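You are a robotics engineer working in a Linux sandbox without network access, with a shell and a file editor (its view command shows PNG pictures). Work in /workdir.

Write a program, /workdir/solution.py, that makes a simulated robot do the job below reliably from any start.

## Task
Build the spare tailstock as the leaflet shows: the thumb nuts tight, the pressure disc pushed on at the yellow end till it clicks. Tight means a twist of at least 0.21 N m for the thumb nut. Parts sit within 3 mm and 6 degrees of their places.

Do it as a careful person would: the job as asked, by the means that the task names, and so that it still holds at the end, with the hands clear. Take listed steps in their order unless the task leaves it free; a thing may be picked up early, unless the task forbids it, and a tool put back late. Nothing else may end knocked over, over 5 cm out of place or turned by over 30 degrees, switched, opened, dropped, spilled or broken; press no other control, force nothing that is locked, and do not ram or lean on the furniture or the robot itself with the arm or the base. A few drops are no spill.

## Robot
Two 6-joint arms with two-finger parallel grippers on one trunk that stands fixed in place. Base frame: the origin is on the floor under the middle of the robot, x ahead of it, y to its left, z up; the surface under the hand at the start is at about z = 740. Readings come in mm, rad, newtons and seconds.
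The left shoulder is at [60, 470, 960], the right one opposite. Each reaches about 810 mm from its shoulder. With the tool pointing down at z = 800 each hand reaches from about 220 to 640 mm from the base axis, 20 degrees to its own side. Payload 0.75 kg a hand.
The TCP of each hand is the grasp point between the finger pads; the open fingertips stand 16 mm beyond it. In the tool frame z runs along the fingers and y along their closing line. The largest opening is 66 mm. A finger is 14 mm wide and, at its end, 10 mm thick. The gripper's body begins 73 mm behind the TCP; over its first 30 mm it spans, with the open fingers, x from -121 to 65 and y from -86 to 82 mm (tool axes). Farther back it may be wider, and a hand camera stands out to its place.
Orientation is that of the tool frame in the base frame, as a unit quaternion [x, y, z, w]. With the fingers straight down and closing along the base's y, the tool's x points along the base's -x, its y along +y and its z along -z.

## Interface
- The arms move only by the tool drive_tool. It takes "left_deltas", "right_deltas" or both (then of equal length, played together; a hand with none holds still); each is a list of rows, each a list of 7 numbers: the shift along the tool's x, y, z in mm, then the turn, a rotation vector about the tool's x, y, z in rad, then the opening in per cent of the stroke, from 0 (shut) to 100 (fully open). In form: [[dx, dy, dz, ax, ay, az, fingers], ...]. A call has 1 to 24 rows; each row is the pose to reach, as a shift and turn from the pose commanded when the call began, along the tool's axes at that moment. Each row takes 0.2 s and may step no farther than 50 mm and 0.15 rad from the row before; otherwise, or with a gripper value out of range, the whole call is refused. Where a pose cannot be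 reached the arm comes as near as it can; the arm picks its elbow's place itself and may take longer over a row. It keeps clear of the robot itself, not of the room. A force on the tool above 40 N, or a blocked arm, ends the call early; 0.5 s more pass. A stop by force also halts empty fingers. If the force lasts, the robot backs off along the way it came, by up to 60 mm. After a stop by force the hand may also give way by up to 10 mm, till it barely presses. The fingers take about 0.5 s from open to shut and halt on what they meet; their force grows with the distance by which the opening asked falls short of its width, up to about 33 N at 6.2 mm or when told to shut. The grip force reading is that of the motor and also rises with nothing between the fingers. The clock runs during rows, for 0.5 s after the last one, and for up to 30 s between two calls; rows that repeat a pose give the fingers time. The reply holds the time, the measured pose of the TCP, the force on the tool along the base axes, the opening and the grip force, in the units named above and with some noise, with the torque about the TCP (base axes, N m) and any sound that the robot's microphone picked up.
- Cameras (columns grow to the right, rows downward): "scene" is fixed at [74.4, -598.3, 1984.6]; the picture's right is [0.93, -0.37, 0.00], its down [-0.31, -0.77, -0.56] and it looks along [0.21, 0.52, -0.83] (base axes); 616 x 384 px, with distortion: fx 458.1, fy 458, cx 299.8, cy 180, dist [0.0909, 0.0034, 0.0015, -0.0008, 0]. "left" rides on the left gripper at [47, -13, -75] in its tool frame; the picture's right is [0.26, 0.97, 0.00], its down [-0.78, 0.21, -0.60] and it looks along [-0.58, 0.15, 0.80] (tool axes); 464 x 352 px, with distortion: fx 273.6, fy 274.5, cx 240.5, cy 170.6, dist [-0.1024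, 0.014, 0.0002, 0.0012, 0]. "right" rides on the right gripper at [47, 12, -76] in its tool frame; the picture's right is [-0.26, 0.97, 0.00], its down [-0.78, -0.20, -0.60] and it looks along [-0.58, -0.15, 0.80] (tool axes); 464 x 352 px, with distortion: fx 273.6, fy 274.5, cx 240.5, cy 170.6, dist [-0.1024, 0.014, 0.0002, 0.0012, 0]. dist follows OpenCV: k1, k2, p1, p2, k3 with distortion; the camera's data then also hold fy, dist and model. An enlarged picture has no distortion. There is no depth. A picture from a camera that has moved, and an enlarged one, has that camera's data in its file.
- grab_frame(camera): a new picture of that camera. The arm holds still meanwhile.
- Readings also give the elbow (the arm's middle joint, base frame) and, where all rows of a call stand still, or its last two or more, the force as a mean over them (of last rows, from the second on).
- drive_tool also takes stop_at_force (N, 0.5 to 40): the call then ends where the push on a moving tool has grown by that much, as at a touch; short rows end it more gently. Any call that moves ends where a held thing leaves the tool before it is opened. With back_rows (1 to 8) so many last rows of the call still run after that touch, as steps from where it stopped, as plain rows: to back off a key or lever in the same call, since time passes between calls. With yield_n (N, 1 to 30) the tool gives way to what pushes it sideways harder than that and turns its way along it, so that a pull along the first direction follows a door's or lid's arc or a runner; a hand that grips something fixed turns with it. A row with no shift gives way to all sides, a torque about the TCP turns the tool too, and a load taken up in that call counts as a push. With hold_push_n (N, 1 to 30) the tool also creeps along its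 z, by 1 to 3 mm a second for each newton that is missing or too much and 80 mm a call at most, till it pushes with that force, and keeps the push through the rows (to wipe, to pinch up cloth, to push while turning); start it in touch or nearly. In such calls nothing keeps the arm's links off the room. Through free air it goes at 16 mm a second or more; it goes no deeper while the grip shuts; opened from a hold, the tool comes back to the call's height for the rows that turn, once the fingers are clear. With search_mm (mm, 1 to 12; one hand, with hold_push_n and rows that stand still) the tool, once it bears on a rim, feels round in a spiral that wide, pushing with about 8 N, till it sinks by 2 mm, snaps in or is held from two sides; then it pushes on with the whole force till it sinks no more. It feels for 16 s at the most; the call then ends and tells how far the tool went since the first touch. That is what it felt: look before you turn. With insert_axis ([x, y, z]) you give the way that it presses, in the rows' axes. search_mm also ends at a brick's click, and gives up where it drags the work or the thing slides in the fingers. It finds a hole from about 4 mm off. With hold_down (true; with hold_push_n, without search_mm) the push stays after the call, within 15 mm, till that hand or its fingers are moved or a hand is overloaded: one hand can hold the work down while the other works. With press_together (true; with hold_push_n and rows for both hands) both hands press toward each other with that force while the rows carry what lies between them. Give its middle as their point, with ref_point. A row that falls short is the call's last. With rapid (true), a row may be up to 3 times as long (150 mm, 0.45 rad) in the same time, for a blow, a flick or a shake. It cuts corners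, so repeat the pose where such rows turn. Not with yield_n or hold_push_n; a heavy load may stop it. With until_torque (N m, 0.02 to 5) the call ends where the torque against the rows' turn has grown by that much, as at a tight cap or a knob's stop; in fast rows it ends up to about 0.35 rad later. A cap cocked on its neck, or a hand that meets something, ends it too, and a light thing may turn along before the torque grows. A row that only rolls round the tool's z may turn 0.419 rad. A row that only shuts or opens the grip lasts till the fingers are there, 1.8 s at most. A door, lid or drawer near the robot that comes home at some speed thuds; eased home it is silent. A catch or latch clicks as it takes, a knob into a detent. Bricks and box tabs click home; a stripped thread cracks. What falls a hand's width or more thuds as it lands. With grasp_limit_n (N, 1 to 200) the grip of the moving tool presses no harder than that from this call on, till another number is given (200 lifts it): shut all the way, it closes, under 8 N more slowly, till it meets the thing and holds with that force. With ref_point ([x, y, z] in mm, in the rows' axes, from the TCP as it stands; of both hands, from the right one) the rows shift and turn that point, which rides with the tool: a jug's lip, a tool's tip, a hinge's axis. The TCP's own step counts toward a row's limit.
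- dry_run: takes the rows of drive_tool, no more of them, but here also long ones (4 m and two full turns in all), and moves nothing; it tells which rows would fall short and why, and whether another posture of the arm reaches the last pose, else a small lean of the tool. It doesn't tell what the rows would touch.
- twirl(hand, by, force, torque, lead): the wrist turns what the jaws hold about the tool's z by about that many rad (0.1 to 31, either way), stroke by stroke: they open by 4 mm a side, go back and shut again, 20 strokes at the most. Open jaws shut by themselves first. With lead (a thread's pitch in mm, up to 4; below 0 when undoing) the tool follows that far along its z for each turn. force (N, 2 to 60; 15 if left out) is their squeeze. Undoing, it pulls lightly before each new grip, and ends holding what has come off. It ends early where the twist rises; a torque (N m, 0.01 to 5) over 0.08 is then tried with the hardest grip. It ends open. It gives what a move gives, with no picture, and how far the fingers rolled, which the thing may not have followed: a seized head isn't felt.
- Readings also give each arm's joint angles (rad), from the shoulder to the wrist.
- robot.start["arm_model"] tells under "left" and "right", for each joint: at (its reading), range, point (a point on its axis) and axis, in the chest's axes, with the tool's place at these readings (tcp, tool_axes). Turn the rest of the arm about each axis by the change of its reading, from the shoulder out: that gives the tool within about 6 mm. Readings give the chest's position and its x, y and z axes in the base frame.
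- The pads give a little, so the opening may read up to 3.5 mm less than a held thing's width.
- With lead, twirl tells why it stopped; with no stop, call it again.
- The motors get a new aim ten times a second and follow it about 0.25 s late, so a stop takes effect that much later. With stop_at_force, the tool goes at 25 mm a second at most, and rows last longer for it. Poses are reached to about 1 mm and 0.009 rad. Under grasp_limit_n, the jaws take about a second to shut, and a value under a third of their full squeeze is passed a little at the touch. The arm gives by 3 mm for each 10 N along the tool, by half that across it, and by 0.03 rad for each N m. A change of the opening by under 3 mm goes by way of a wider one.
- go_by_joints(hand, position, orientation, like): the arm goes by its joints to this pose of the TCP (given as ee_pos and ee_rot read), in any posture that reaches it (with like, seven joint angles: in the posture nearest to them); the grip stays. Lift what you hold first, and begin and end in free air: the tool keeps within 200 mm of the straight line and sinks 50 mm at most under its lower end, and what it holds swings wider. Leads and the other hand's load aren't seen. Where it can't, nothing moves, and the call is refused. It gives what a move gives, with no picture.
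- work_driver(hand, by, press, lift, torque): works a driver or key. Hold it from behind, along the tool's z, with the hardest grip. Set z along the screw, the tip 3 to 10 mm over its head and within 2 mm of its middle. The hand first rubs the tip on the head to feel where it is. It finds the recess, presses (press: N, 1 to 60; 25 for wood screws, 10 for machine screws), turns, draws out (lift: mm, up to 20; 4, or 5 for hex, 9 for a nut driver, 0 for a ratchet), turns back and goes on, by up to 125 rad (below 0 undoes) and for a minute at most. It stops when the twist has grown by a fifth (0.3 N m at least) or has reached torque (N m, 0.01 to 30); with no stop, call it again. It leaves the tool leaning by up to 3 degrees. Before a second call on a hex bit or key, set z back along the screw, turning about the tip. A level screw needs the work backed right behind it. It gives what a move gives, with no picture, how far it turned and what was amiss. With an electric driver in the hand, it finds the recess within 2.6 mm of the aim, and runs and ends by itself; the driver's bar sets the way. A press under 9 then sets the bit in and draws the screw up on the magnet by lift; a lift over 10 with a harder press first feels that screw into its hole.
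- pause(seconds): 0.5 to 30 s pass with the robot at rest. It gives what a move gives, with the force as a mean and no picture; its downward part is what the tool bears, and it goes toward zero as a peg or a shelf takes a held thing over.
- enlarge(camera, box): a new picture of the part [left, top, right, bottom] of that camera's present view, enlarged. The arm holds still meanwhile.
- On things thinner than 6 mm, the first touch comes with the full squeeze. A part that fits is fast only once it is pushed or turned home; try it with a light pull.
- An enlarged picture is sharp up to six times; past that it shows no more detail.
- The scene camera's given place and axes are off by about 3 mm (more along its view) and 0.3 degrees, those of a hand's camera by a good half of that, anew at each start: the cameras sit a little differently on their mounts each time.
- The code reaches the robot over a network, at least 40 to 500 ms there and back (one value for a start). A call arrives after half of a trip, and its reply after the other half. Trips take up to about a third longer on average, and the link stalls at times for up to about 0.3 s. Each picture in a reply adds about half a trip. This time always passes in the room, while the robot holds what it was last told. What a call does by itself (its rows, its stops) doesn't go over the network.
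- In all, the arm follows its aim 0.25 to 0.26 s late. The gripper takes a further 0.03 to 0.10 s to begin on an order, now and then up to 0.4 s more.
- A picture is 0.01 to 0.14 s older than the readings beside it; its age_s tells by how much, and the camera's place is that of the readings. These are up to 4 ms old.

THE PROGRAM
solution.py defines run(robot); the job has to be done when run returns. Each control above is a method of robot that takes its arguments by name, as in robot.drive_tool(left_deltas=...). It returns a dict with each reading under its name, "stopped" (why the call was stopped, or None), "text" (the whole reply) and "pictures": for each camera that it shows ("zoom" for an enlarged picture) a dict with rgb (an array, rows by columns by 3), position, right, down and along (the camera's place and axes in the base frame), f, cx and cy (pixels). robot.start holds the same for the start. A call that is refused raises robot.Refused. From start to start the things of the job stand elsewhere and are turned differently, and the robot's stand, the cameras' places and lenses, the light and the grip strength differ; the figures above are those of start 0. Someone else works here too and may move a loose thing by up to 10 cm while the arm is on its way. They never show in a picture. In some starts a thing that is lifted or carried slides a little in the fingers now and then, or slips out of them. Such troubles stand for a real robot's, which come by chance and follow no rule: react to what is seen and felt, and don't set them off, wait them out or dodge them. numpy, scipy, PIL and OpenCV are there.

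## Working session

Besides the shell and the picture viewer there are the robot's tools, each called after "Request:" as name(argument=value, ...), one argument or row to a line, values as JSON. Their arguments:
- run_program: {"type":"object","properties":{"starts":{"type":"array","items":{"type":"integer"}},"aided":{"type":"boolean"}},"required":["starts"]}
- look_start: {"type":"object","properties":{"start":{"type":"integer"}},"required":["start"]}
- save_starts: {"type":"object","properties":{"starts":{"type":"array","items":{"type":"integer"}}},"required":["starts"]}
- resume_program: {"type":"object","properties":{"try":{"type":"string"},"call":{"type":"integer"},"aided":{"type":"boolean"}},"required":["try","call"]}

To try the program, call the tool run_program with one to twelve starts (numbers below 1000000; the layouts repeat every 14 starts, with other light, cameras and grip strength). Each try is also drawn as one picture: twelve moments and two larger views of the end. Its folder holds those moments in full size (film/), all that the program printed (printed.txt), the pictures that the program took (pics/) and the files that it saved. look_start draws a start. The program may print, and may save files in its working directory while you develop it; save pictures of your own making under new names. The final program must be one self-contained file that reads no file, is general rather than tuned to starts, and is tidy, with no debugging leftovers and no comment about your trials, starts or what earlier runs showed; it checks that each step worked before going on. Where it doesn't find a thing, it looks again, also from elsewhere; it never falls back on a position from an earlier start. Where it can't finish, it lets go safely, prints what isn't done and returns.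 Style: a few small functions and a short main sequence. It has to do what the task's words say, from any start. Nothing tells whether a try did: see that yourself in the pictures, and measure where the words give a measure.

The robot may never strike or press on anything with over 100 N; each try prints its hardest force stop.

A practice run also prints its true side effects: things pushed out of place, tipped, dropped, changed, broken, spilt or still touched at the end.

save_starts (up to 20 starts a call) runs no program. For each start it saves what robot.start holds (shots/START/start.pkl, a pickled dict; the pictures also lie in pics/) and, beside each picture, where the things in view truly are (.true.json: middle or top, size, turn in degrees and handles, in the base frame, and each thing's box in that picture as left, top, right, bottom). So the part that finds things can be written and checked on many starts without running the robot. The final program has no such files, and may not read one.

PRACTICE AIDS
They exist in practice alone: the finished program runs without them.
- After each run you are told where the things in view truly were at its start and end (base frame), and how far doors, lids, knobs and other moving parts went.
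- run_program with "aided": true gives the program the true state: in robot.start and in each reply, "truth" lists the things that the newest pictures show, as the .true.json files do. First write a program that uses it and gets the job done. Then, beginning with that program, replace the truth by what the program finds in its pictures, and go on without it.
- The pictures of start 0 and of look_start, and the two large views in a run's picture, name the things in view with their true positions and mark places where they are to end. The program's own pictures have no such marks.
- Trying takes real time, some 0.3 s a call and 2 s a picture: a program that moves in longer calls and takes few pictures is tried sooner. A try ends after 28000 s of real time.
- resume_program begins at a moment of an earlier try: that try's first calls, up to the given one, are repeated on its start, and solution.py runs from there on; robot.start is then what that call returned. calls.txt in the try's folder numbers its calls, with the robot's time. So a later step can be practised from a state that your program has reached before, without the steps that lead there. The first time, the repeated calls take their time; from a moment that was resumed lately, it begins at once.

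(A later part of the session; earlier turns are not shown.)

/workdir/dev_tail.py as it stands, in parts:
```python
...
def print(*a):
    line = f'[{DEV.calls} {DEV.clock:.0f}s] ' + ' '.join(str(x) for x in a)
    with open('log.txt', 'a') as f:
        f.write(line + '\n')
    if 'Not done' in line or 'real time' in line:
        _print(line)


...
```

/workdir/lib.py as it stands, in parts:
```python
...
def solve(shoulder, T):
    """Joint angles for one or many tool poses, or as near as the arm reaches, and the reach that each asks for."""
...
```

```bash
cd /workdir; cat src/f_find* src/g_plan*
```

```text
# ------------------------------------------------------------------ finding things

def from_above(pictures, camera, low, high):
    """The pictures of one camera, joined into a view straight down with one pixel to a millimetre of bench."""
    frame = frame_of(pictures[0])
    x, y, z = frame[:3, 3]
    joined = dict(position=[x, y, z], right=-Y, down=-X, along=-Z, f=z - TABLE, cx=high[1] - y, cy=high[0] - x)
    aim, size = inv(frame) @ frame_of(joined), (int(high[1] - low[1]), int(high[0] - low[0]))
    total, weight = np.zeros((size[1], size[0], 3), np.float32) + 0.001 * camera.colour, 0.001
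    for picture in pictures:
        warp = lens_of(joined) @ aim[:3, :3].T @ np.linalg.inv(lens_of(picture))
        inner = np.pad(np.ones(np.subtract(picture['rgb'].shape[:2], 4), np.uint8), 2)
        share = cv2.warpPerspective(cv2.distanceTransform(inner, cv2.DIST_L1, 3), warp, size)[..., None] ** 2
        rgb = np.float32(picture['rgb'] / exposure(picture['rgb'], camera.colour))
        total, weight = total + share * cv2.warpPerspective(rgb, warp, size, flags=cv2.INTER_CUBIC), weight + share
    return View(dict(joined, rgb=total / weight), camera, aim)


def silhouette(canvas, solid, pixels):
    """Paint a solid, given the pixels of its vertices, on the canvas."""
    for piece in np.split(pixels, solid.splits):
        if abs(piece).max() < 8000:
            cv2.fillConvexPoly(canvas, cv2.convexHull(np.int32(piece * 8)), 1, shift=3)
    return canvas


def best_match(view, kind, placed, small, shrink):
    """How well the kind's silhouette suits a shrunken map of evidence, and the pose nearby where it suits best."""
    pixels = (view.pixels(apply(placed, kind.vertices)).clip(-300, 1500) + 0.5) / shrink - 0.5
    corner, reach = np.int32(pixels.min(0)) - 2, int((0.4 * kind.radius + 6) / shrink)
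    size = np.int32(pixels.max(0)) + 4 - corner
    mask = silhouette(np.zeros(size[::-1], np.float32), kind, pixels - corner)
    around = cv2.warpAffine(small, np.c_[np.eye(2), reach - corner], (size + 2 * reach).tolist())
    _, score, _, at = cv2.minMaxLoc(cv2.matchTemplate(around, mask, cv2.TM_CCOEFF))
    return score / mask.var() / mask.size, shifted(placed, shrink * np.array([reach - at[1], reach - at[0], 0]))


def settled(fixtures, kind, placed):
    """The same pose, at the height of the bench or of the fixture that it is over."""
    middle, lift = apply(placed, kind.centre), 0
    for fixture, back in fixtures:
        if kind not in FIXTURES and (abs(apply(back, middle)[:2]) < fixture.vertices.max(0)[:2]).all():
            lift = PLATE_TOP if fixture is PLATE else 18 if kind is SPINDLE else 9
    return shifted(placed, Z * (TABLE + lift - kind.bottom(placed)))


def guesses(view, kind, evidence, fixtures, wanted):
    """For the likeliest blobs of evidence, the poses at which the kind's silhouette suits them, with their scores."""
    smooth = cv2.blur(cv2.blur(evidence, (kind.girth,) * 2), (int(kind.radius),) * 2)
    smooth -= cv2.blur(evidence, (int(4 * kind.radius),) * 2)
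    shrink = 1 + kind.girth // 14 + (kind.radius > 50)
    small = cv2.resize(evidence, None, None, 1 / shrink, 1 / shrink, cv2.INTER_AREA)
    for (fixture, back), turn in product(fixtures, (0, HALF)):
        if fixture is STAND and kind in ON_STAND:
            yield 0.45, inv(back) @ turned(Z, turn) @ pose(ON_STAND[kind], ON_SIDE)
    for _ in range(2 * wanted + 2):
        _, strength, _, seed = cv2.minMaxLoc(smooth)
        if strength < 0.06:
            return
        cv2.circle(smooth, seed, int(1.2 * kind.radius), 0, -1)
        found = []
        for lie, span, _ in kind.lies:
            spot = on_level(view.frame, view.lens, [seed], apply(lie, kind.centre)[2])[0] * [1, 1, 0]
            headings = np.arange(0, max(span - 1e-3, 1e-3), HALF / (6 + 2 * int(kind.radius / 12)))
            tries = [best_match(view, kind, settled(fixtures, kind, pose(spot, Z * heading) @ lie), small, shrink)
                     for heading in headings]
            found += [(score, settled(fixtures, kind, placed)) for i, (score, placed) in enumerate(tries)
                      if score >= max(tries[i - 1][0], tries[(i + 1) % len(tries)][0])]
        best = max(score for score, _ in found)
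        yield from [(score, placed) for score, placed in found if score > max(0.2, best * (0.5 if kind is NUT else 0.75))]


def evidence_for(bench, view, kind):
    """How much each pixel looks like the kind, leaving out the floor and the things already known."""
    steel = np.max([view.grey, ramp(view.light, 0.15, 0.3), 0.5 * ramp(view.light, -0.1, -0.4)], 0)
    evidence = np.max([steel if paint == STEEL else view.tints[..., paint] for paint in kind.colours], 0)
    if STEEL in kind.colours and view.camera is bench.camera:
        floor = (np.median(view.light, 1) < -0.2) & (np.arange(len(evidence)) > len(evidence) - 120)
        evidence[np.maximum.accumulate(floor)] = 0
    known = np.zeros_like(evidence)
    for solid, placed in bench.solids():
        if solid not in FIXTURES or set(solid.colours) & set(kind.colours):
            silhouette(known, solid, view.pixels(apply(placed, solid.vertices)))
    return evidence * (1 - cv2.dilate(known, np.ones((5, 5))))


def find(bench, top, kind, view=None, hints=()):
    """Look for the missing things of a kind in a view from above; a finer view of the same moment may judge."""
    missing = [thing for thing in bench.things if thing.kind is kind and thing.local is None]
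    view, others, ranked, found = view or top, bench.solids(), [], []
    fixtures = [(thing.kind, inv(thing.pose)) for thing in bench.known(*FIXTURES)]
    ideas = [*hints, *guesses(top, kind, evidence_for(bench, top, kind), fixtures, len(missing))] if missing else []
    for score, placed in ideas:
        trial = fit(view, missing[0].put(placed, flat(5, 0.15, 0.5)), others, enough=2)
        missing[0].local = None
        ranked.append((trial.share + score / 2, trial.pose))
    for merit, placed in sorted(ranked, key=lambda entry: -entry[0]):
        apart = [norm((thing.centre - apply(placed, kind.centre))[:2]) for thing in bench.known(kind)]
        if missing and merit > (0.68 if kind in FIXTURES else 0.8) and min(apart, default=99) > 25:
            found.append(missing.pop(0).put(settled(fixtures, kind, placed), flat(7, 0.03, 0.3)))
            if view is not top:
                found[-1].loosen(flat(20, 0.2, 0))
                bench.fit(view, found[-1], enough=0, search=False)
    return found


def survey(bench):
    """With the arms aside, find all that lies on the bench with the fixed camera."""
    for arm in bench.arms:
        arm.park()
    tiles = [box((x - 145, x + 145), (y - 170, y + 170), [TABLE]) for x in (325, 585) for y in (-420, -110, 200, 510)]
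    top = from_above([bench.camera.picture(tile) for tile in tiles], bench.camera, (180, -590), (730, 680))
    for thing in bench.lying():
        thing.local = None
    for kind in KINDS:
        find(bench, top, kind)


# ------------------------------------------------------------------ choosing grips

NEVER, RELAY, FRONT = 1e3, 2.0, 268


@lru_cache
def grips(kind):
    """The ways to hold a kind: the tool's poses in its frame, with widths and costs."""
    found = []
    for (point, depth, closing, width, cost), pitch in product(kind.holds, np.arange(0, FULL, HALF / 36)):
        T = pose(point) @ turned(Z, HALF / 2 * closing[0]) @ turned(Y, pitch) @ pose(-depth * Z)
        if hand(width + 3, True).clearance(apply(inv(T), kind.cloud)).min() > 0.5:
            found.append(SimpleNamespace(pose=T, pad=depth * Z, width=width, cost=cost))
    return found


def askew(arm, tools, grip):
    """Tool poses, rolled a little about the pads where they are out of reach, and by how much.

    A part that is gripped so turns with the pads as they close.
    """
    outward = np.sum(unit(tools[:, :3, 3] - arm.shoulder) * tools[:, :3, 1], 1)
    excess = np.maximum(solve(arm.shoulder, tools)[1] - FULL_REACH + 12, 0)
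    rolls = np.clip(-excess * outward / (WRIST * outward ** 2 + 5), -0.22, 0.22)
    return tools @ np.array([pose(grip.pad, roll * X) @ pose(-grip.pad) for roll in rolls]), abs(rolls)


def strain(arm, tools, width=STROKE):
    """How awkward each of these tool poses is for the arm, going by its joints, the bench and the leaflet."""
    costs, fair = np.full(tools.shape[:-2], NEVER), tools[..., 2, 2] < -0.35
    tools = tools[fair]
    q, reach = solve(arm.shoulder, tools)
    beyond = np.maximum(LIMITS[0] - q + arm.error, q - arm.error - LIMITS[1]).max(-1)
    x, height = (tools[:, row, :3] @ hand(width, True).corners.T + tools[:, row, 3:] for row in (0, 2))
    height -= TABLE
    behind = (x - 0.35 * height).max(1) - np.maximum(590, tools[:, 0, 3] + 20)
    cost = 3 * (1 + tools[:, 2, 2]) + (np.maximum(reach - 550, 0) / 45) ** 2 + np.maximum(behind, 0) / 20
    cost += 2 * np.maximum(beyond + 0.2, 0) + 0.1 * np.maximum(20 - height[:, hand(width, True).corners[:, 2] < -30].min(1), 0)
    costs[fair] = np.where((reach > FULL_REACH - 2) | (beyond > 0) | (height.min(1) < 1.5), NEVER, cost)
    return costs


def gap(cloud, tool, width):
    """The least distance from the hand at this pose to other things."""
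    near = apply(inv(tool), cloud[norm(cloud - tool[:3, 3]) < 210])
    return hand(width, True).clearance(np.vstack([near, 99 * Z])).min()


def relay_poses(cloud, kind):
    """Poses in which a part can be set down for a while, at roomy places that suit both arms."""
    free = np.ones((800, 1400), np.uint8)
    free[tuple((cloud[:, :2] + [0, 700]).clip(0, [799, 1399]).astype(int).T)] = 0
    room = cv2.distanceTransform(cv2.erode(free, np.ones((9, 9))), cv2.DIST_L2, 3)
    room[:FRONT] = 0
    spots = box(np.arange(280, 561, 10), np.arange(-330, 331, 10), [0])
    for lie, span, steady in kind.lies:
        for heading in np.arange(0, span + 0.01, HALF / 6) if steady else []:
            footprint = apply(turned(Z, heading) @ lie, kind.cloud[::len(kind.cloud) // 80]) + 700 * Y
            least = room[tuple(np.int32(spots[:, None] + footprint)[..., :2].T)].min(0)
            merit = np.minimum(least, 36) - (abs(spots[:, 1]) + spots[:, 0]) / 8 - NEVER * (least < 8)
            for _ in range(4 if span else 7):
                if merit.max() > -NEVER / 2:
                    yield pose(spots[merit.argmax()], Z * heading) @ lie
                    merit[norm(spots - spots[merit.argmax()]) < 80] = -NEVER


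def cheapest_route(costs, crowding):
    """The cheapest legs from station 0 to station 1; costs go by station, holder and symmetry."""
    checked = np.zeros(costs.shape, bool)
    while True:
        best = costs.min(2)
        total, ahead = dijkstra((best[:, None] + best).min(2) + RELAY, indices=1, return_predecessors=True)
        legs, here = [], 0
        while here != 1:
            legs.append((here, ahead[here], (best[here] + best[ahead[here]]).argmin()))
            here = ahead[here]
        ends = [(station, holder) for *stations, holder in legs for station in stations]
        if total[0] > NEVER or all(checked[end][costs[end].argmin()] for end in ends):
            return total[0], legs
        for end in ends:
            while not checked[(entry := (*end, costs[end].argmin()))] and costs[entry] < NEVER:
                costs[entry] += crowding(*entry)
                checked[entry] = True


def plan(bench, thing, seat, relays=False):
    """The first leg of the easiest way to bring a part to its seat, directly or by setting it down in between."""
    kind, cloud = thing.kind, bench.cloud(but=thing)
    stations = np.array([thing.pose, bench.plate.pose @ seat.pose, *(relay_poses(cloud, kind) if relays else [])])
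    poses, holders = stations[:, None] @ kind.symmetries, list(product(bench.arms, grips(kind)))
    entry = pose(seat.way * (seat.entries[0] + 5)) @ poses[1]
    costs = np.stack([strain(arm, poses @ grip.pose, grip.width + 10) + grip.cost / 2 for arm, grip in holders], 1)
    picks = [askew(arm, poses[0] @ grip.pose, grip) for arm, grip in holders]
    for h, ((arm, grip), (tools, rolls)) in enumerate(zip(holders, picks)):
        costs[0, h] = strain(arm, tools, grip.width + 10) + grip.cost / 2 + 13 * rolls
        costs[0, h] += 0.6 if arm.parked else 0.15 * norm((tools - arm.pose)[:, :3, :3], (1, 2))
        costs[1, h] = np.maximum(costs[1, h], strain(arm, entry @ grip.pose, grip.width + 10))
        costs[1, h] += seat.upright * (1 + (entry @ grip.pose)[:, 2, 2])

    def crowding(station, holder, symmetry):
        grip = holders[holder][1]
        tool = poses[station, symmetry] @ grip.pose if station else picks[holder][0][symmetry]
        room = gap(cloud, tool, min(grip.width + (6 if station else 10), STROKE))
        return NEVER if room < -2 else (max(8 - room, 0) / 6) ** 3

    total, legs = cheapest_route(costs, crowding)
    if total > 2 * RELAY + 1.7 and not relays:
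        return plan(bench, thing, seat, True)
    _, stop, holder = legs[0]
    start, end = costs[0, holder].argmin(), costs[stop, holder].argmin()
    return SimpleNamespace(cost=total, thing=thing, arm=holders[holder][0], grip=holders[holder][1], legs=len(legs),
                           pick=inv(thing.pose) @ picks[holder][0][start], start=kind.symmetries[start],
                           end=kind.symmetries[end] @ inv(kind.symmetries[start]),
                           relay=stations[stop] if stop != 1 else None)
```

```bash
cd /workdir; cat src/h_job* dev_tail.py; cat e1.py
```

```text
# ------------------------------------------------------------------ looking with the hands

def look(arm, *things):
    """A view of these things from the arm's camera."""
    points = [apply(thing.pose, thing.kind.corners) for thing in things]
    points = np.vstack([np.vstack([p + 8 * unit(p - p.mean(0)) for p in points])]) if things else None
    return View(arm.camera.picture(points), arm.camera)


def viewpoint(arm, target, heading=0.0):
    """The easiest tool pose with this heading from which the hand's camera has a good view of the target."""
    x, y, _ = target - arm.shoulder
    tools = np.array([arm.raised(pose(target, Z * np.arctan2(y, x)) @ turned(Y, -lean) @ turned(Z, heading) @ DOWN
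                                 @ pose((60, -15 * arm.sign, -170))) for lean in np.arange(0, 1, 0.1)])
    return tools[strain(arm, tools).argmin()]


def calibrate(bench, arm):
    """Learn the errors of the arm's joints and camera from a few looks at its fingers and at the plate."""
    good = 0
    for heading in (0, 0.9, -0.9, 0.4, -0.4, 0):
        arm.travel(viewpoint(arm, bench.plate.centre, heading))
        view = look(arm)
        bench.fit(view, arm)
        good += bench.fit(view, bench.plate).share > 0.45
        if good == 3:
            return
    raise Trouble(f"the {arm.side} hand's camera does not find the plate")


def inspect(bench, arm, thing):
    """Find a part anew from close by: it may have been moved, or lie otherwise than it seemed from afar."""
    picture, middle, hint = arm.camera.picture(), thing.centre[:2], (0.6, thing.pose)
    view, thing.local = View(picture, arm.camera), None
    found = find(bench, from_above([picture], arm.camera, middle - 160, middle + 160), thing.kind, view, [hint])
    for other in bench.known():
        if other not in found and not other.parent and norm(other.centre[:2] - middle) < 70 + other.kind.radius:
            bench.fit(view, other)
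    return found


def backed(tool, distance):
    """A tool pose, drawn back between upward and along the fingers, so that they pass a part between them."""
    return tool @ pose(distance * unit(unit(tool[2, :3] * [1, 0, 1]) - Z))


# ------------------------------------------------------------------ picking up

def approach(bench, seat):
    """Bring a hand over the handiest part for a seat, and make sure how that part lies."""
    seen = []
    for _ in range(8):
        if not bench.lying(seat.kind):
            survey(bench)
            continue
        move = min((plan(bench, thing, seat) for thing in bench.lying(seat.kind)), key=lambda move: move.cost)
        arm, hover = move.arm, backed(move.thing.pose @ move.pick, 55)
        off = twist(inv(arm.pose) @ hover)
        if move.thing in seen and move.cost < NEVER and norm(off[:3]) < 25 and norm(off[3:]) < 0.4:
            return move
        if move.cost > NEVER:
            arm = min(bench.arms, key=lambda arm: norm(move.thing.centre - arm.shoulder))
            hover = viewpoint(arm, move.thing.centre)
        arm.opening = min(100 * (move.grip.width + 22) / STROKE, 100)
        arm.travel(hover)
        seen = inspect(bench, arm, move.thing)
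        if not seen:
            survey(bench)
    raise Trouble('found no part for it that can be picked up')


def take(bench, move):
    """Grip the part and lift it; tells whether it is in the hand."""
    arm, thing, grip = move.arm, move.thing, move.grip
    arm.opening = min(100 * (grip.width + 11) / STROKE, 100)
    arm.line(backed(thing.pose @ move.pick, 24))
    thing.loosen(flat(0.7, 0.015))
    if bench.fit(look(arm, thing), thing).share < 0.4:
        return False
    arm.settle(backed(thing.pose @ move.pick, 14), 1.5)
    arm.settle(thing.pose @ move.pick, 1.2, 8)
    arm.grip(0)
    if not -4.5 < arm.width - grip.width < 2.5:
        release(arm, grip.width)
        return False
    ideal = inv(move.start @ grip.pose)
    off = twist(pose(-grip.pad) @ inv(arm.pose) @ thing.pose @ move.start @ grip.pose @ pose(grip.pad))
    local = pose(grip.pad) @ untwist(off * [1, 0, 1, 0, 1, 0]) @ pose(-grip.pad) @ inv(grip.pose) @ inv(move.start)
    arm.held = thing.put(local, [0.5, 0.25, 0.5, 0.008, 0.01, 0.008], arm)
    return arm.line(shifted(arm.pose, 30 * Z), 8, learn=False)


def release(arm, width):
    """Open the fingers and draw back."""
    arm.held = None
    arm.grip(width + 8)
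    arm.line(backed(arm.pose, 45), 12, learn=False)


def still_held(bench, arm, view):
    """Measure anew how the part sits in the hand, since it may slide."""
    for slide in (1.0, 5.0):
        arm.held.loosen(np.array([1, 0.03, 1, 0.001, 0.03, 0.001]) * slide)
        if arm.width > 5 and bench.fit(view, arm.held).share > 0.45:
            return True
    return False


# ------------------------------------------------------------------ putting in place

def seat_pose(bench, seat):
    """Where a part belongs, given how the parts that it has to suit sit on the plate."""
    errors = [seat_error(bench, below, below.thing) for below in seat.on]
    x, y, _, _, _, yaw = np.mean(errors, 0) if errors else np.zeros(6)
    place = seat.pose[:3, 3]
    return bench.plate.pose @ pose(place + [x, y, 0], Z * yaw * (len(errors) == 1)) @ pose(-place) @ seat.pose


def seat_error(bench, seat, thing):
    """How far a part is shifted and turned from its seat, in the plate's axes."""
    T = inv(bench.plate.pose) @ thing.pose @ thing.kind.symmetries
    nearest = T[np.sum(T[:, :3, :3] * seat.pose[:3, :3], (1, 2)).argmax()]
    return np.r_[(nearest - seat.pose)[:3, 3], twist(nearest @ inv(seat.pose))[3:]]


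def mount(bench, move, seat):
    """Carry the held part to its seat and slide it home; tells whether it got there."""
    arm, thing, way = move.arm, move.thing, bench.plate.pose[:3, :3] @ seat.way

    def tool(out, aside=0):
        return shifted(seat_pose(bench, seat) @ move.end, way * out + aside) @ inv(thing.pose) @ arm.pose

    def sight():
        view = look(arm)
        for other in (bench.plate, *[below.thing for below in seat.on]):
            bench.fit(view, other)
        return still_held(bench, arm, view)

    def short():
        return (thing.pose - seat_pose(bench, seat))[:3, 3] @ way

    if not (arm.travel(arm.raised(tool(0) @ pose(-170 * Z))) and sight()):
        return False
    arm.line(tool(seat.entries[0] + 30))
    for attempt in range(4):
        arm.line(tool(seat.entries[0] + 10), 8)
        if not sight():
            return False
        arm.settle(tool(seat.entries[0] + 3.5), 0.8, 4)
        for depth in (*np.maximum(np.subtract(seat.entries, 6), -1.5), -1.5):
            arm.line(tool(depth), 4 if depth > 0 else 7, learn=False)
            print('  depth', depth, 'short', round(short(), 1), arm.reply[f'{arm.side}_wrist_force'], arm.reply['stopped'])
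            if short() > max(depth, 0) + 2.5:
                arm.press(-way, 10, search_mm=3)
                print('  sought', round(short(), 1), seat_error(bench, seat, thing))
                break
        if short() < 2.5:
            return True
    return False


def set_down(bench, move):
    """Stand the held part on the bench, for another grip or the other hand."""
    arm, thing = move.arm, move.thing

    def tool(out):
        return shifted(move.relay @ move.end, Z * out) @ inv(thing.pose) @ arm.pose

    if not (arm.travel(tool(20)) and still_held(bench, arm, look(arm, thing))):
        return False
    arm.settle(tool(6), 1.5)
    arm.line(tool(-2), 3, learn=False)
    thing.put(shifted(move.relay @ move.end, (thing.pose - move.relay)[:3, 3] * [1, 1, 0]), flat(2, 0.03))
    release(arm, move.grip.width)
    return True


def fill(bench, seat):
    """Bring a part to a seat."""
    for _ in range(9):
        move = approach(bench, seat)
        arm, thing = move.arm, move.thing
        if not take(bench, move):
            continue
        if move.relay is not None:
            if not set_down(bench, move):
                raise Trouble('lost')
        elif mount(bench, move, seat):
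            thing.put(inv(bench.plate.pose) @ thing.pose, loose(0.7, 0.012), bench.plate)
            if seat in NUTS:
                tighten(bench, move, seat)
            release(arm, move.grip.width)
            view = look(arm)
            bench.fit(view, bench.plate)
            bench.fit(view, thing)
            error = seat_error(bench, seat, thing)
            print('seated', seat.name, error[:3].round(1), np.degrees(error[3:]).round(1))
            seat.thing = thing
            return
        else:
            raise Trouble('not mounted')
    raise Trouble('too many tries')


def tighten(bench, move, seat):
    raise Trouble('nuts not written')


def prepare(bench):
    survey(bench)
    if bench.plate.local is None:
        raise Trouble('the plate was not found')
    for arm in bench.arms[::-1]:
        calibrate(bench, arm)


def run(robot):
    bench = Bench(robot)
    try:
        prepare(bench)
        for seat in SEATS:
            if not seat.thing:
                fill(bench, seat)
    except Trouble as trouble:
        print('Not done:', trouble)


# ================================================================== DEVELOPMENT ONLY
import pickle as _pickle, io as _io, zlib as _zlib, base64 as _b64, time as _time, os as _os, traceback as _tb
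np.set_printoptions(precision=2, suppress=True, linewidth=200)
DEV = SimpleNamespace(calls=0, clock=0, bench=None, pic=0, truth=None, t0=_time.time(), view=None)
_print = print


def print(*a):
    line = f'[{DEV.calls} {DEV.clock:.0f}s] ' + ' '.join(str(x) for x in a)
    with open('log.txt', 'a') as f:
        f.write(line + '\n')
    if 'Not done' in line or 'real time' in line:
        _print(line)


class Spy:
    def __init__(self, robot):
        self.robot, self.start, self.Refused = robot, robot.start, robot.Refused

    def __getattr__(self, name):
        def call(**kw):
            try:
                r = getattr(self.robot, name)(**kw)
            except self.Refused as e:
                print('REFUSED', name, str(e)[:300])
                raise
            DEV.calls += 1
            DEV.clock = r.get('clock', DEV.clock)
            if r.get('truth'):
                DEV.truth = r['truth']
            if r.get('stopped'):
                print('STOPPED', name, r['stopped'])
            extra = [l for l in r.get('text', '').split('\n') if l and not l.startswith(('left_', 'right_', 'clock', 'chest', 'left joints allow', 'right joints allow'))]
            if extra and name != 'enlarge':
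                print('TEXT', name, extra)
            if 'left_joint angles' in r:
                DEV.last = {k: v for k, v in r.items() if k not in ('pictures', 'truth')}
            return r
        return call


def _ids():
    d = {id(k): ('kind', i) for i, k in enumerate(KINDS)}
    return d


def dump_state(bench):
    ids = _ids()

    class P(_pickle.Pickler):
        def persistent_id(self, o):
            if o is bench.robot:
                return ('robot', 0)
            if id(o) in ids:
                return ids[id(o)]
            if isinstance(o, (Bench, Body, Arm, Belief)):
                pass
            if isinstance(o, type) and o.__name__ in ('Bench', 'Body', 'Arm', 'Belief', 'Camera'):
                return ('class', o.__name__)
            if isinstance(o, np.ndarray) and o.ndim == 3 and o.dtype == np.uint8:
                return ('none', 0)
    f = _io.BytesIO()
    P(f).dump((bench, [s.thing for s in SEATS], DEV.calls))
    return _zlib.compress(f.getvalue(), 1)


def load_state(data, robot):
    class U(_pickle.Unpickler):
        def persistent_load(self, p):
            return {'robot': lambda: robot, 'kind': lambda: KINDS[p[1]], 'class': lambda: globals()[p[1]], 'none': lambda: None}[p[0]]()
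    bench, things, DEV.calls = U(_io.BytesIO(_zlib.decompress(data))).load()
    for s, t in zip(SEATS, things):
        s.thing = t
    return bench


def save(name, data):
    with open(name, 'wb') as f:
        f.write(data)


def overlay(view, solids, scale=1.5):
    im = cv2.resize(np.uint8(view.rgb.clip(0, 255)), None, fx=scale, fy=scale, interpolation=cv2.INTER_CUBIC)
    for i, (s, T) in enumerate(solids):
        if s in (UPPER_ARM, FOREARM):
            continue
        try:
            e = view.edges(s, T, solids[:i] + solids[i + 1:], T[:3, 3], step=4)
        except Exception:
            continue
        for p in e.pixel:
            u, v = ((p + .5) * scale).astype(int)
            im[v:v + 2, u:u + 2] = (255, 0, 0)
    return im


def flush_overlay():
    if DEV.view is not None:
        view, n = DEV.view
        DEV.view = None
        cv2.imwrite(f'o{n:04d}.jpg', overlay(view, DEV.bench.solids())[..., ::-1])


_bench_fit, _picture, _send, _fill, _take, _survey, _inspect = Bench.fit, Camera.picture, Arm.send, fill, take, survey, inspect


def _fit(self, view, body, **options):
    before = body.pose
    seen = inv(view.frame) @ before
    r = _bench_fit(self, view, body, **options)
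    now = inv(view.frame) @ body.pose
    name = body.side if isinstance(body, Arm) else body.kind.name
    print(f'    fit {name}{"*" if body is not None and any(a.held is body for a in self.arms) else ""} {r.share:.2f}/{r.seen:.0f} moved',
          view.frame[:3, :3] @ (now - seen)[:3, 3], round(np.degrees(norm(twist(now @ inv(seen))[3:])), 1))
    DEV.view = (view, DEV.calls)
    return r


def _pic(self, points=None):
    flush_overlay()
    p = _picture(self, points)
    if self.name != 'scene':
        save(f's{DEV.calls:04d}.state', dump_state(DEV.bench))
        save(f'p{DEV.calls:04d}.pkl', _pickle.dumps((self.name, {k: v for k, v in p.items()}, DEV.truth)))
    return p


def _snd(self, commands, **options):
    flush_overlay()
    return _send(self, commands, **options)


def fill(bench, seat):
    save(f'c{DEV.calls:04d}.state', dump_state(bench))
    print('=====', SEATS.index(seat), seat.name, 'real', round(_time.time() - DEV.t0), 'errors', *[np.degrees(a.error).round(1) for a in bench.arms])
    if SEATS.index(seat) >= STOP_AT:
        raise Trouble('dev stop')
    return _fill(bench, seat)


def take(bench, move):
    T = move.thing.pose @ move.pick
    print('take', move.thing.kind.name, move.arm.side, 'at', move.thing.centre.round(), 'tool z', T[:3, 2], 'cost %.1f' % move.cost, 'relay', None if move.relay is None else move.relay[:3, 3].round())
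    r = _take(bench, move)
    print('  taken', r, 'width', move.arm.width, 'of', move.grip.width)
    return r


def survey(bench):
    _survey(bench)
    print('survey', ' '.join('%s%s%s' % (t.kind.name[:3], t.centre[:2].round().astype(int), {1: '', -1: 'F', 0: 'S'}[round(t.pose[2, 2])]) for t in bench.known() if not t.parent),
          'missing', [t.kind.name for t in bench.things if t.local is None])


def inspect(bench, arm, thing):
    was = thing.centre
    found = _inspect(bench, arm, thing)
    print('inspect', thing.kind.name, arm.side, was.round(), '->', [(t.centre.round(1), round(float(t.pose[2, 2]), 1)) for t in found])
    return found


_follow = Arm.follow


def _fol(self, path, learn=True, **options):
    q0, p0, learnt, cmd0 = self.q.copy(), self.pose, self.learnt.copy(), self.command
    r = _follow(self, path, learn, **options)
    goal = link_frames(self.shoulder, path[-1] + self.error)[-1]
    print('      move', self.side[0], len(path), 'by', (goal - p0)[:3, 3].round(1), 'miss', (self.pose - goal)[:3, 3].round(1), 'dq', np.int32(1e3 * (path[-1] - q0)),
          'mq', (1e3 * (self.q - path[-1])).round().astype(int), 'F', self.reply[f'{self.side}_wrist_force'], 'R', int(solve(self.shoulder, goal)[1]))
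    with open('moves.pkl', 'ab') as f:
        _pickle.dump(dict(call=DEV.calls, side=self.side, q0=q0, path=np.array(path), q=self.q.copy(), learnt=learnt, learn=learn, cmd0=cmd0, cmd=self.command, adrift=self.adrift,
                          held=self.held.kind.name if self.held else None, force=self.reply[f'{self.side}_wrist_force']), f)
    return r


Arm.follow = _fol
Bench.fit, Camera.picture, Arm.send = _fit, _pic, _snd
_run, _prepare, _Bench = run, prepare, Bench.__init__


def _init(self, robot):
    DEV.bench = self
    if RESUME:
        old = load_state(_b64.b64decode(RESUME), robot)
        self.__dict__.update(old.__dict__)
        for arm in self.arms:
            arm.bench = self
    else:
        _Bench(self, robot)


def prepare(bench):
    if not RESUME:
        _prepare(bench)


def run(robot):
    Bench.__init__ = _init
    if RESUME:
        load_state(_b64.b64decode(RESUME), None)
    try:
        EXPERIMENT(Spy(robot)) if EXPERIMENT else _run(Spy(robot))
    except Exception:
        _print(_tb.format_exc())
    flush_overlay()
    save(f'c{DEV.calls:04d}_end.state', dump_state(DEV.bench))
    print('real time', round(_time.time() - DEV.t0))


EXPERIMENT = None
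def EXPERIMENT(robot):
    bench = Bench(robot); arm = bench.arms[0]; thing = arm.held; seat = UPPER_SHELLS[0]
    way = Z
    T = inv(bench.plate.pose) @ thing.pose @ thing.kind.symmetries
    end = inv(thing.kind.symmetries[np.sum(T[:, :3, :3] * seat.pose[:3, :3], (1, 2)).argmax()])
    def tool(out, aside=0):
        return shifted(seat_pose(bench, seat) @ end, way * out + aside) @ inv(thing.pose) @ arm.pose
    def rep(t):
        print(t, seat_error(bench, seat, thing) * [1, 1, 1, 57, 57, 57], 'block', seat_error(bench, BLOCKS[0], BLOCKS[0].thing) * [1, 1, 1, 57, 57, 57])
    def sight():
        view = look(arm)
        for other in (bench.plate, BLOCKS[0].thing):
            bench.fit(view, other)
        return still_held(bench, arm, view)
    sight(); rep('start')
    arm.line(tool(8), 4); sight(); rep('8')
    arm.send([arm.command] * 3, hold_push_n=8, search_mm=3, insert_axis=(arm.pose[:3, :3].T @ -way).tolist()); arm.lose_command()
    print(arm.reply['text']); rep('after'); sight(); rep('after')
    thing.put(inv(bench.plate.pose) @ thing.pose, loose(0.7, 0.012), bench.plate)
    release(arm, 34.3)
    view = look(arm); bench.fit(view, bench.plate); bench.fit(view, thing); rep('end')
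```

View /workdir/start0/pics/000_scene.png

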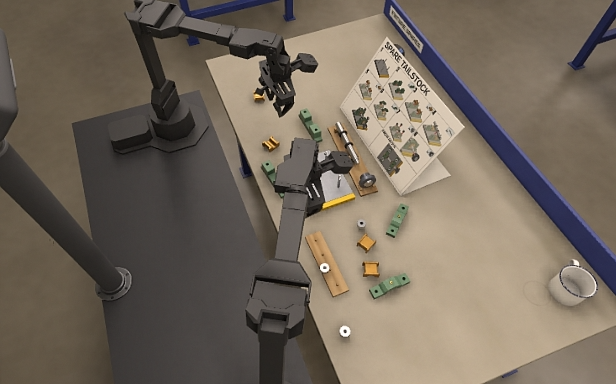

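```bash
cd /workdir; cat > t14.py <<'E'
import pickle,sys,numpy as np
from lib import *
np.set_printoptions(precision=1,suppress=True,linewidth=220)
def load(p):
    out=[]
    with open(p,'rb') as f:
        while True:
            try: out.append(pickle.load(f))
            except EOFError: return out
M=load(sys.argv[1])
a,b=int(sys.argv[2]),int(sys.argv[3])
f=lambda v:' '.join('%4d'%round(x) for x in v)
for m in M:
    if not a<=m['call']<=b: continue
    sh=np.array([60,470*(1 if m['side']=='left' else -1),960])
    qc0=solve(sh,m['cmd0'])[0]; qc=solve(sh,m['cmd'])[0]
    P=m['path']; last=P[-1]-(P[-2] if len(P)>1 else m['q0'])
    print('%3d'%m['call'],m['side'][0],'%2d'%len(P),'dq',f(1e3*(P[-1]-m['q0'])),'| miss',f(1e3*(m['q']-P[-1])),'| lrn',f(1e3*np.where(last>0,m['learnt'][1],m['learnt'][0])),'| q',np.round(m['q'][1:3],2), (m['held'] or '')[:3], '' if m['learn'] else 'C')
E
python3 t14.py runs/015_start0/moves.pkl 0 158 | head -90; ls runs/015_start0 | grep -v "^[opsc][0-9]"; head -c 600 runs/015_start0/calls.txt
```

```text
  1 l  1 dq    0    0    0    0    0    0 | miss    0    0    0    0    0    0 | lrn    0    0    0    0    0    0 | q [0.  1.6]  C
  3 l 20 dq 1479  -87  564    0 -490  677 | miss    3   -4   -7    0   12    7 | lrn    0    0    0    0    0    0 | q [-0.1  2.1]  
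  4 r  1 dq    0    0    0    0    0    0 | miss    0   -2    5    2   -4    0 | lrn    0    0    0    0    0    0 | q [0.3 1.1]  C
  7 r 33 dq -2463 -424 1037   -2 -626 -1061 | miss    0    0    3    0   -4   -2 | lrn    0    0    0    0    0    0 | q [-0.1  2.1]  
 17 r 33 dq 2444  726 -1013  -14 -112   36 | miss   -2   -3    3    2   -1    1 | lrn    0    0    0    0    2    0 | q [0.7 1.1]  
 19 r 10 dq  -81   54  -98   22   13 -1022 | miss    2    1   -5   -3    6    3 | lrn    0    1   -1    0    0    1 | q [0.7 1. ]  
 21 r 19 dq  177  -28   84  -99 -155 2023 | miss    0    6    0   -1    2    1 | lrn    1    0   -2   -1    3    0 | q [0.7 1.1]  
 24 r 34 dq -2525 -747 1021   66  220 -1042 | miss    1    0    1   -1   -6    2 | lrn   -1   -3   -1    2   -3    0 | q [-0.1  2.1]  
 25 l 21 dq -1547  396 -630    0  233  -41 | miss    4   -8   -4    2   11    1 | lrn    0    0    0    0    0    0 | q [0.3 1.5]  
 27 l  9 dq  -85  127 -183   -1   52 -947 | miss    3   -3   -5    1   11    6 | lrn   -2    4    2    0   -6   -1 | q [0.4 1.3]  
 29 l 19 dq  201  -81  140   -5  -59 1998 | miss    3   -3   -6    1    5    2 | lrn   -1    2    3    0   -6   -3 | q [0.3 1.4]  
 31 l  8 dq  391  189  190    0 -378  307 | miss    2    0   -7    2    6   -1 | lrn   -3    6    6    0   -8   -3 | q [0.5 1.6]  
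 33 l  2 dq    7   63   20   -1  -84   26 | miss    2   -2    1    3    2    0 | lrn   -3    6   10    0  -11   -5 | q [0.6 1.7]  
 35 l  1 dq   -2   22    3   -3  -24    0 | miss    0   -3    4   -1    3    2 | lrn   -3    7   10    0  -12   -4 | q [0.6 1.7]  
 36 l  1 dq    0    3   -4    1   -3   -2 | miss    0    0   -1    1    5    0 | lrn   -3    8    5    0  -14   -3 | q [0.6 1.7]  
 37 l  2 dq    0   30    2   -1  -37    0 | miss    2    0    3    4    1   -2 | lrn   -3    8    8    0  -16   -4 | q [0.7 1.7]  
 38 l  1 dq   -2    0   -3   -4   -1    2 | miss    0    0    0    1   -1    0 | lrn   -3    8    5    0  -17   -4 | q [0.7 1.7]  
 40 l  4 dq    0  -64   -5    0   69    0 | miss    0    8    0    1   -1   -2 | lrn   -4    3    5    0  -11   -4 | q [0.6 1.7] blo C
 42 l 13 dq -556   60 -684   -3  617 1067 | miss    1    8    1   -2   -5    0 | lrn   -4    8    5    0  -11   -4 | q [0.7 1. ] blo 
 44 l  4 dq    0   41  159    3 -206    0 | miss    0    6   -5    2    1    0 | lrn   -4    4    6    0  -17   -3 | q [0.7 1.1] blo 
 45 l  3 dq    0   17   33   -2  -51    0 | miss    0    1    7    1   -7    0 | lrn   -4    1    9    1  -17   -3 | q [0.7 1.2] blo 
 47 l  1 dq    0    8   -2   -1   -7   -1 | miss    0   -5    2    1   -9    1 | lrn   -4    1    5    1  -14   -3 | q [0.7 1.2] blo 
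 48 l  1 dq    0    5   -2   -1    9   -1 | miss    0   -1    2    2    3    3 | lrn   -4    4    4    1   -9   -3 | q [0.7 1.2] blo 
 49 l  1 dq    0    1   -2   -2   -3   -3 | miss    0    4    0   -1    0    1 | lrn   -4    4    3    1   -9   -3 | q [0.7 1.2] blo 
 50 l  1 dq    0   -4    0    1    0   -1 | miss    0    2    0    1   -2    1 | lrn   -4    3    3   -1  -10   -4 | q [0.7 1.2] blo 
 51 l  3 dq    0   11   10   -1  -20   -1 | miss    0    0    4   -1   -1    3 | lrn   -4    4    5    1   -9   -4 | q [0.8 1.2] blo C
 52 l  9 dq    0   97   33    1 -134   -3 | miss    0   -6    4    1    3    3 | lrn   -4    4    5   -1   -9   -4 | q [0.8 1.2] blo C
 54 l  4 dq    0  -73  -23    0   96    0 | miss    0   -3   -2    1    1    0 | lrn   -4    2    3    1  -10   -4 | q [0.8 1.2]  C
 58 l 49 dq  -47 -450  847   -5 -393 -4921 | miss    1  -10    2    0    6    4 | lrn   -4    4    5   -1   -9   -4 | q [0.3 2. ]  
 60 l  2 dq   -3   81   28    0 -103    7 | miss    2   -8    5    0    7    7 | lrn   -4    9    4   -1  -12   -4 | q [0.4 2.1]  
 62 l  1 dq    0   35   -1    1  -37   -4 | miss    1   -4   -1   -1    0    4 | lrn   -5   13    3   -1  -16   -4 | q [0.4 2.1]  
 63 l  1 dq   -1    4    1    1    0   -4 | miss    1    0   -1    1    0    4 | lrn   -5   15    2   -1  -10   -6 | q [0.4 2.1]  
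 64 l  2 dq   -1   38    2   -1  -40   -4 | miss    1    2    1    4   -2   -7 | lrn   -5   15    2    1  -16   -8 | q [0.5 2.1]  
 65 l  1 dq   -1   -2   -1   -4    2    6 | miss    1   -7  -11   -2    9    7 | lrn   -5    2    3    1  -10   -8 | q [0.4 2.1]  
 66 l  1 dq   -1    7   11    2   -9   -7 | miss    1    6  -16   -2   14    1 | lrn   -5   14    2   -1  -14   -5 | q [0.5 2.1]  
 67 l  1 dq   -1   -6   16    2  -14   -1 | miss   -2    0  -14    3    5   -4 | lrn   -5    2   10   -1  -21   -5 | q [0.5 2.1]  
 69 l  4 dq    0  -80   -6    0   86    0 | miss    0    9  -17    0    5   -8 | lrn   -5    2    3    2  -14  -11 | q [0.4 2. ] blo C
 70 l 21 dq  201   20 -644   -8  641 1933 | miss   -4   29  -33   -1   12  -10 | lrn   -4   11    3    2  -14  -11 | q [0.4 1.4] blo 
 72 l  4 dq    0   48  169    3 -224    9 | miss   -3   25  -19    4    6  -11 | lrn   -4   11   17   -1  -24  -11 | q [0.5 1.5] blo 
 73 l  2 dq    4    5   42   -3  -59   11 | miss   -4   12  -16    0   10   -7 | lrn   -4   -1   26    2  -27   -6 | q [0.5 1.5] blo 
 75 l  2 dq    4   -3   22    1  -28    6 | miss   -3    3   -1    0   -2   -4 | lrn   -2    2   34   -3  -32   -2 | q [0.5 1.6] blo 
 76 l  1 dq    3   -3    1    0    2    4 | miss   -1    3    1    0    5   -3 | lrn    0    1   35   -3  -14    0 | q [0.5 1.6] blo 
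 77 l  1 dq    1   -3   -1    0   -5    3 | miss   -1    2   -3    0   -5   -3 | lrn    0   -1    3   -3  -30    1 | q [0.5 1.6] blo 
 78 l  1 dq    1   -2    3    0    5    3 | miss   -1    2   -3    0    7   -1 | lrn    0   -2   35   -3  -17    2 | q [0.5 1.6] blo 
 79 l  3 dq    1   13   12    0  -31    1 | miss   -1   -1    1    4    1   -1 | lrn    0   -7   36   -3  -28    3 | q [0.5 1.6] blo C
 80 l  9 dq    1  117   32   -4 -150    1 | miss    1  -11    6    2   -5    3 | lrn    0   -7   36    2  -28    3 | q [0.6 1.6] blo C
 82 l  4 dq    0  -86  -21    0  107    0 | miss    0    4  -17   -3    1   -2 | lrn    0   -3    3    2  -20    3 | q [0.6 1.6]  C
 84 l 10 dq  211 -354  680    0 -305 -161 | miss  -10  -14    2    3    1  -12 | lrn   -5   -7   36   -3  -28   -5 | q [0.2 2.2]  
 86 l  2 dq   23   97   28   -2 -115   45 | miss   -8   -8    5    2    2  -10 | lrn    0    0   35    2  -28    3 | q [0.3 2.3]  
 88 l  1 dq    4   39   -3   -1  -35   -2 | miss   -2   -4  -16    1    0   -5 | lrn    4    4    3    2  -29   -5 | q [0.3 2.2]  
 89 l  1 dq    2    4   16   -1    0    5 | miss    5   -9    0    3    0    7 | lrn    5    6   32    2  -29    8 | q [0.3 2.3]  
 90 l  1 dq   -5    9    0   -3    0   -7 | miss   -2   -9    0    1    0    5 | lrn   -5   10   32    2  -29   -5 | q [0.3 2.3]  
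 91 l  1 dq    2    9    0   -1    0   -5 | miss    2   -8   -2    4    4  -12 | lrn    5   15   32    1  -29   -8 | q [0.3 2.3]  
 92 l  3 dq   -2   53    3   -4  -50   12 | miss   -4    2   11   -4    4    4 | lrn   -4   19   32    1  -29    4 | q [0.4 2.3]  
 93 l  1 dq    4   -2  -11    4   -4   -4 | miss    0   -7    1   -1  -10   -5 | lrn    5   -3   11   -3  -32   -2 | q [0.3 2.3]  
 94 l  1 dq    0    7   -1    1   10    5 | miss    0    9    2   -1  -10   -2 | lrn   -2   18   10   -2  -20    3 | q [0.4 2.3]  
 95 l  1 dq    0   -9   -2    1   10    2 | miss    0    0    6    1  -12   -3 | lrn    5    0   10   -2  -15    4 | q [0.4 2.3]  
 97 l  4 dq    0  -95   -5    0  100    0 | miss   -2    2    3    0   -3   -2 | lrn   -2    0   10    3   -9    5 | q [0.3 2.3] she C
 98 l 14 dq -370  377 -1328    1  952   -8 | miss   -3   18   -2    1    0   -1 | lrn   -2   13   10   -2   -9    1 | q [0.7 0.9] she 
100 l  6 dq    9   79  213  -11 -298   15 | miss    1   10    9    4   -6   -1 | lrn    5    4   27    3  -27    5 | q [0.8 1.2] she 
101 l  2 dq   -1   18   10   -4  -42    1 | miss    1    3    7   -3   -3    4 | lrn   -1   -1   22    1  -24    6 | q [0.8 1.2] she 
103 l  1 dq   -1    5    1    2  -14   -1 | miss    1    2   -3   -2   -4    1 | lrn   -1   -3   19   -2  -22    2 | q [0.8 1.2] she 
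104 l  1 dq   -1   -2    3    2    4   -1 | miss    1    0   10    0   -2    1 | lrn   -1    0   19   -2   -9    2 | q [0.8 1.2] she 
105 l  1 dq   -1    0  -10    0    2   -1 | miss    1    0   -6    0    8    1 | lrn   -1   -3   11    2   -8    2 | q [0.8 1.2] she 
106 l  1 dq   -1    0    6    0   -8   -1 | miss    1    2   -6    0    1    1 | lrn   -1   -3   14    2  -20    2 | q [0.8 1.2] she 
107 l  3 dq   -1   13   12    0  -22   -1 | miss    1    1    4    1   -6    1 | lrn   -1   -3   17    2  -21    2 | q [0.8 1.2] she C
108 l  3 dq   -1   33    7   -1  -40   -1 | miss    1   -7    3    1   -1    1 | lrn   -1   -3   17    2  -21    2 | q [0.8 1.2] she C
110 l  4 dq    1  -69  -30    1   99   -1 | miss   -1    8   -5   -1   -3    1 | lrn    5    0   14   -2  -12    2 | q [0.8 1.2]  C
112 l 16 dq 1035 -898 1049   13 -150  700 | miss   -5    2    6    1   -9    0 | lrn    5    0   17   -2  -21    6 | q [-0.1  2.2]  
114 l 11 dq   68  400  -86   -2 -312 -945 | miss   -2   -9   12   -1  -10    4 | lrn   -1   -3   14   -3  -16    2 | q [0.2 2.1]  
116 l  2 dq    0   95   -1    2  -86   -7 | miss    0   -7    1   -2    0   -2 | lrn    7    1   14   -3  -11    2 | q [0.3 2.1]  
118 l  1 dq    0   34    2    2  -31    3 | miss    0   -5    7   -1   -4    1 | lrn    7    4    8   -3  -11    5 | q [0.4 2.2]  
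119 l  1 dq    0    5   -7    1    4   -1 | miss    0    1    7    1   -2    1 | lrn    7    7   14   -2  -12    3 | q [0.4 2.2]  
120 l  1 dq    0   -1   -7   -1    2   -1 | miss    0    1    3    1    1   -1 | lrn    7   -1   10    2  -11    3 | q [0.4 2.1]  
121 l  1 dq    0   -1   -3   -1   -1    1 | miss   -2    1    3   -1   -4   -3 | lrn    7   -1    9    2   -9    5 | q [0.4 2.1]  
122 l  2 dq    2   40   -2    1  -38    3 | miss    0    3    1    1    1   -6 | lrn    7    7    7   -2   -9    5 | q [0.4 2.1]  
123 l  1 dq    0   -3   -1   -1   -1    6 | miss   -2   -2    1    3   -2    1 | lrn    7   -1    6    2  -10    8 | q [0.4 2.1]  
125 l  4 dq    0  -86   -5    0   91    0 | miss   -2   -1    3    3   -6   -5 | lrn   -1    0    6   -2  -11    3 | q [0.3 2.1] she C
127 l 36 dq -941   76 -806   -3  741 3522 | miss   -1   11   -6    0    0    5 | lrn   -1    5    6    2  -11    7 | q [0.4 1.3] she 
129 l  6 dq   -6  108  215   13 -342  -17 | miss    1    4   -5    2   -1    5 | lrn    0   -1    8   -2  -10    3 | q [0.5 1.6] she 
130 l  3 dq    0   30   22   -1  -50   -6 | miss    0   -2    2    1   -2    1 | lrn   -1   -2   10    3   -9    0 | q [0.6 1.6] she 
132 l  2 dq   -4    8   13    8  -31  -11 | miss   -2    1    1    4   -2   -2 | lrn   -1   -2    9   -3   -9    0 | q [0.6 1.6] she 
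133 l  3 dq    2   17    5   -3  -21    2 | miss    2   -9    0    3    2    2 | lrn    7   -2    8    3   -8    4 | q [0.6 1.6] she C
135 l  2 dq    2  -13  -35  -10   86   15 | miss   -3   13   23  -13  -11    3 | lrn    7    0    9    3  -11    4 | q [0.6 1.6] she 
137 l  3 dq    8    4  -27    1   13    9 | miss    0    4   -1    1   10    1 | lrn    7   -2    9   -5  -11    4 | q [0.6 1.6] she 
138 l  1 dq    0   -4    1   -1  -10   -1 | miss    0    4   -1    2   10    5 | lrn    0    0    8    3   -8    1 | q [0.6 1.6] she 
139 l  1 dq    0   -4    1   -2  -10   -5 | miss    0    4   -1    6    3    1 | lrn    0   -2    8    3  -13    1 | q [0.6 1.6] she 
140 l  1 dq    0   -4    1   -6   -3   -1 | miss    0    4   -1    8    3   -2 | lrn    0   -4    8    3  -14    0 | q [0.6 1.6] she 
141 l  2 dq    0   13    7   -7  -26    2 | miss   -1    3   -2    3    1    3 | lrn    0   -4    8   -1  -16    4 | q [0.6 1.6] she C
142 l  3 dq    1   38   11   -3  -52   -4 | miss   -1   -5   -2    1   10    0 | lrn    7   -4    8   -1  -16    0 | q [0.6 1.6] she C
calls.txt
film
film.png
log.txt
moves.pkl
pics
printed.txt
solution.py
1 1.2 s drive_tool
2 2.0 s go_by_joints
3 8.0 s drive_tool
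4 9.2 s drive_tool
5 10.0 s go_by_joints
6 15.5 s drive_tool
7 18.3 s drive_tool
8 18.4 s enlarge
9 19.1 s enlarge
10 19.2 s enlarge
11 19.4 s enlarge
12 19.6 s enlarge
13 19.7 s enlarge
14 19.9 s enlarge
15 20.0 s enlarge
16 40.5 s drive_tool
17 43.4 s drive_tool
18 43.5 s enlarge
19 47.0 s drive_tool
20 47.1 s enlarge
21 52.2 s drive_tool
22 52.3 s enlarge
23 58.1 s drive_tool
24 61.3 s drive_tool
25 66.5 s drive_tool
26 66.7 s enlarge
27 70.2 s drive_tool
28 70.3 s enlarge
29 75.6 s drive_tool
30 75.7 s enlarge
31 79.7 s drive_tool
```

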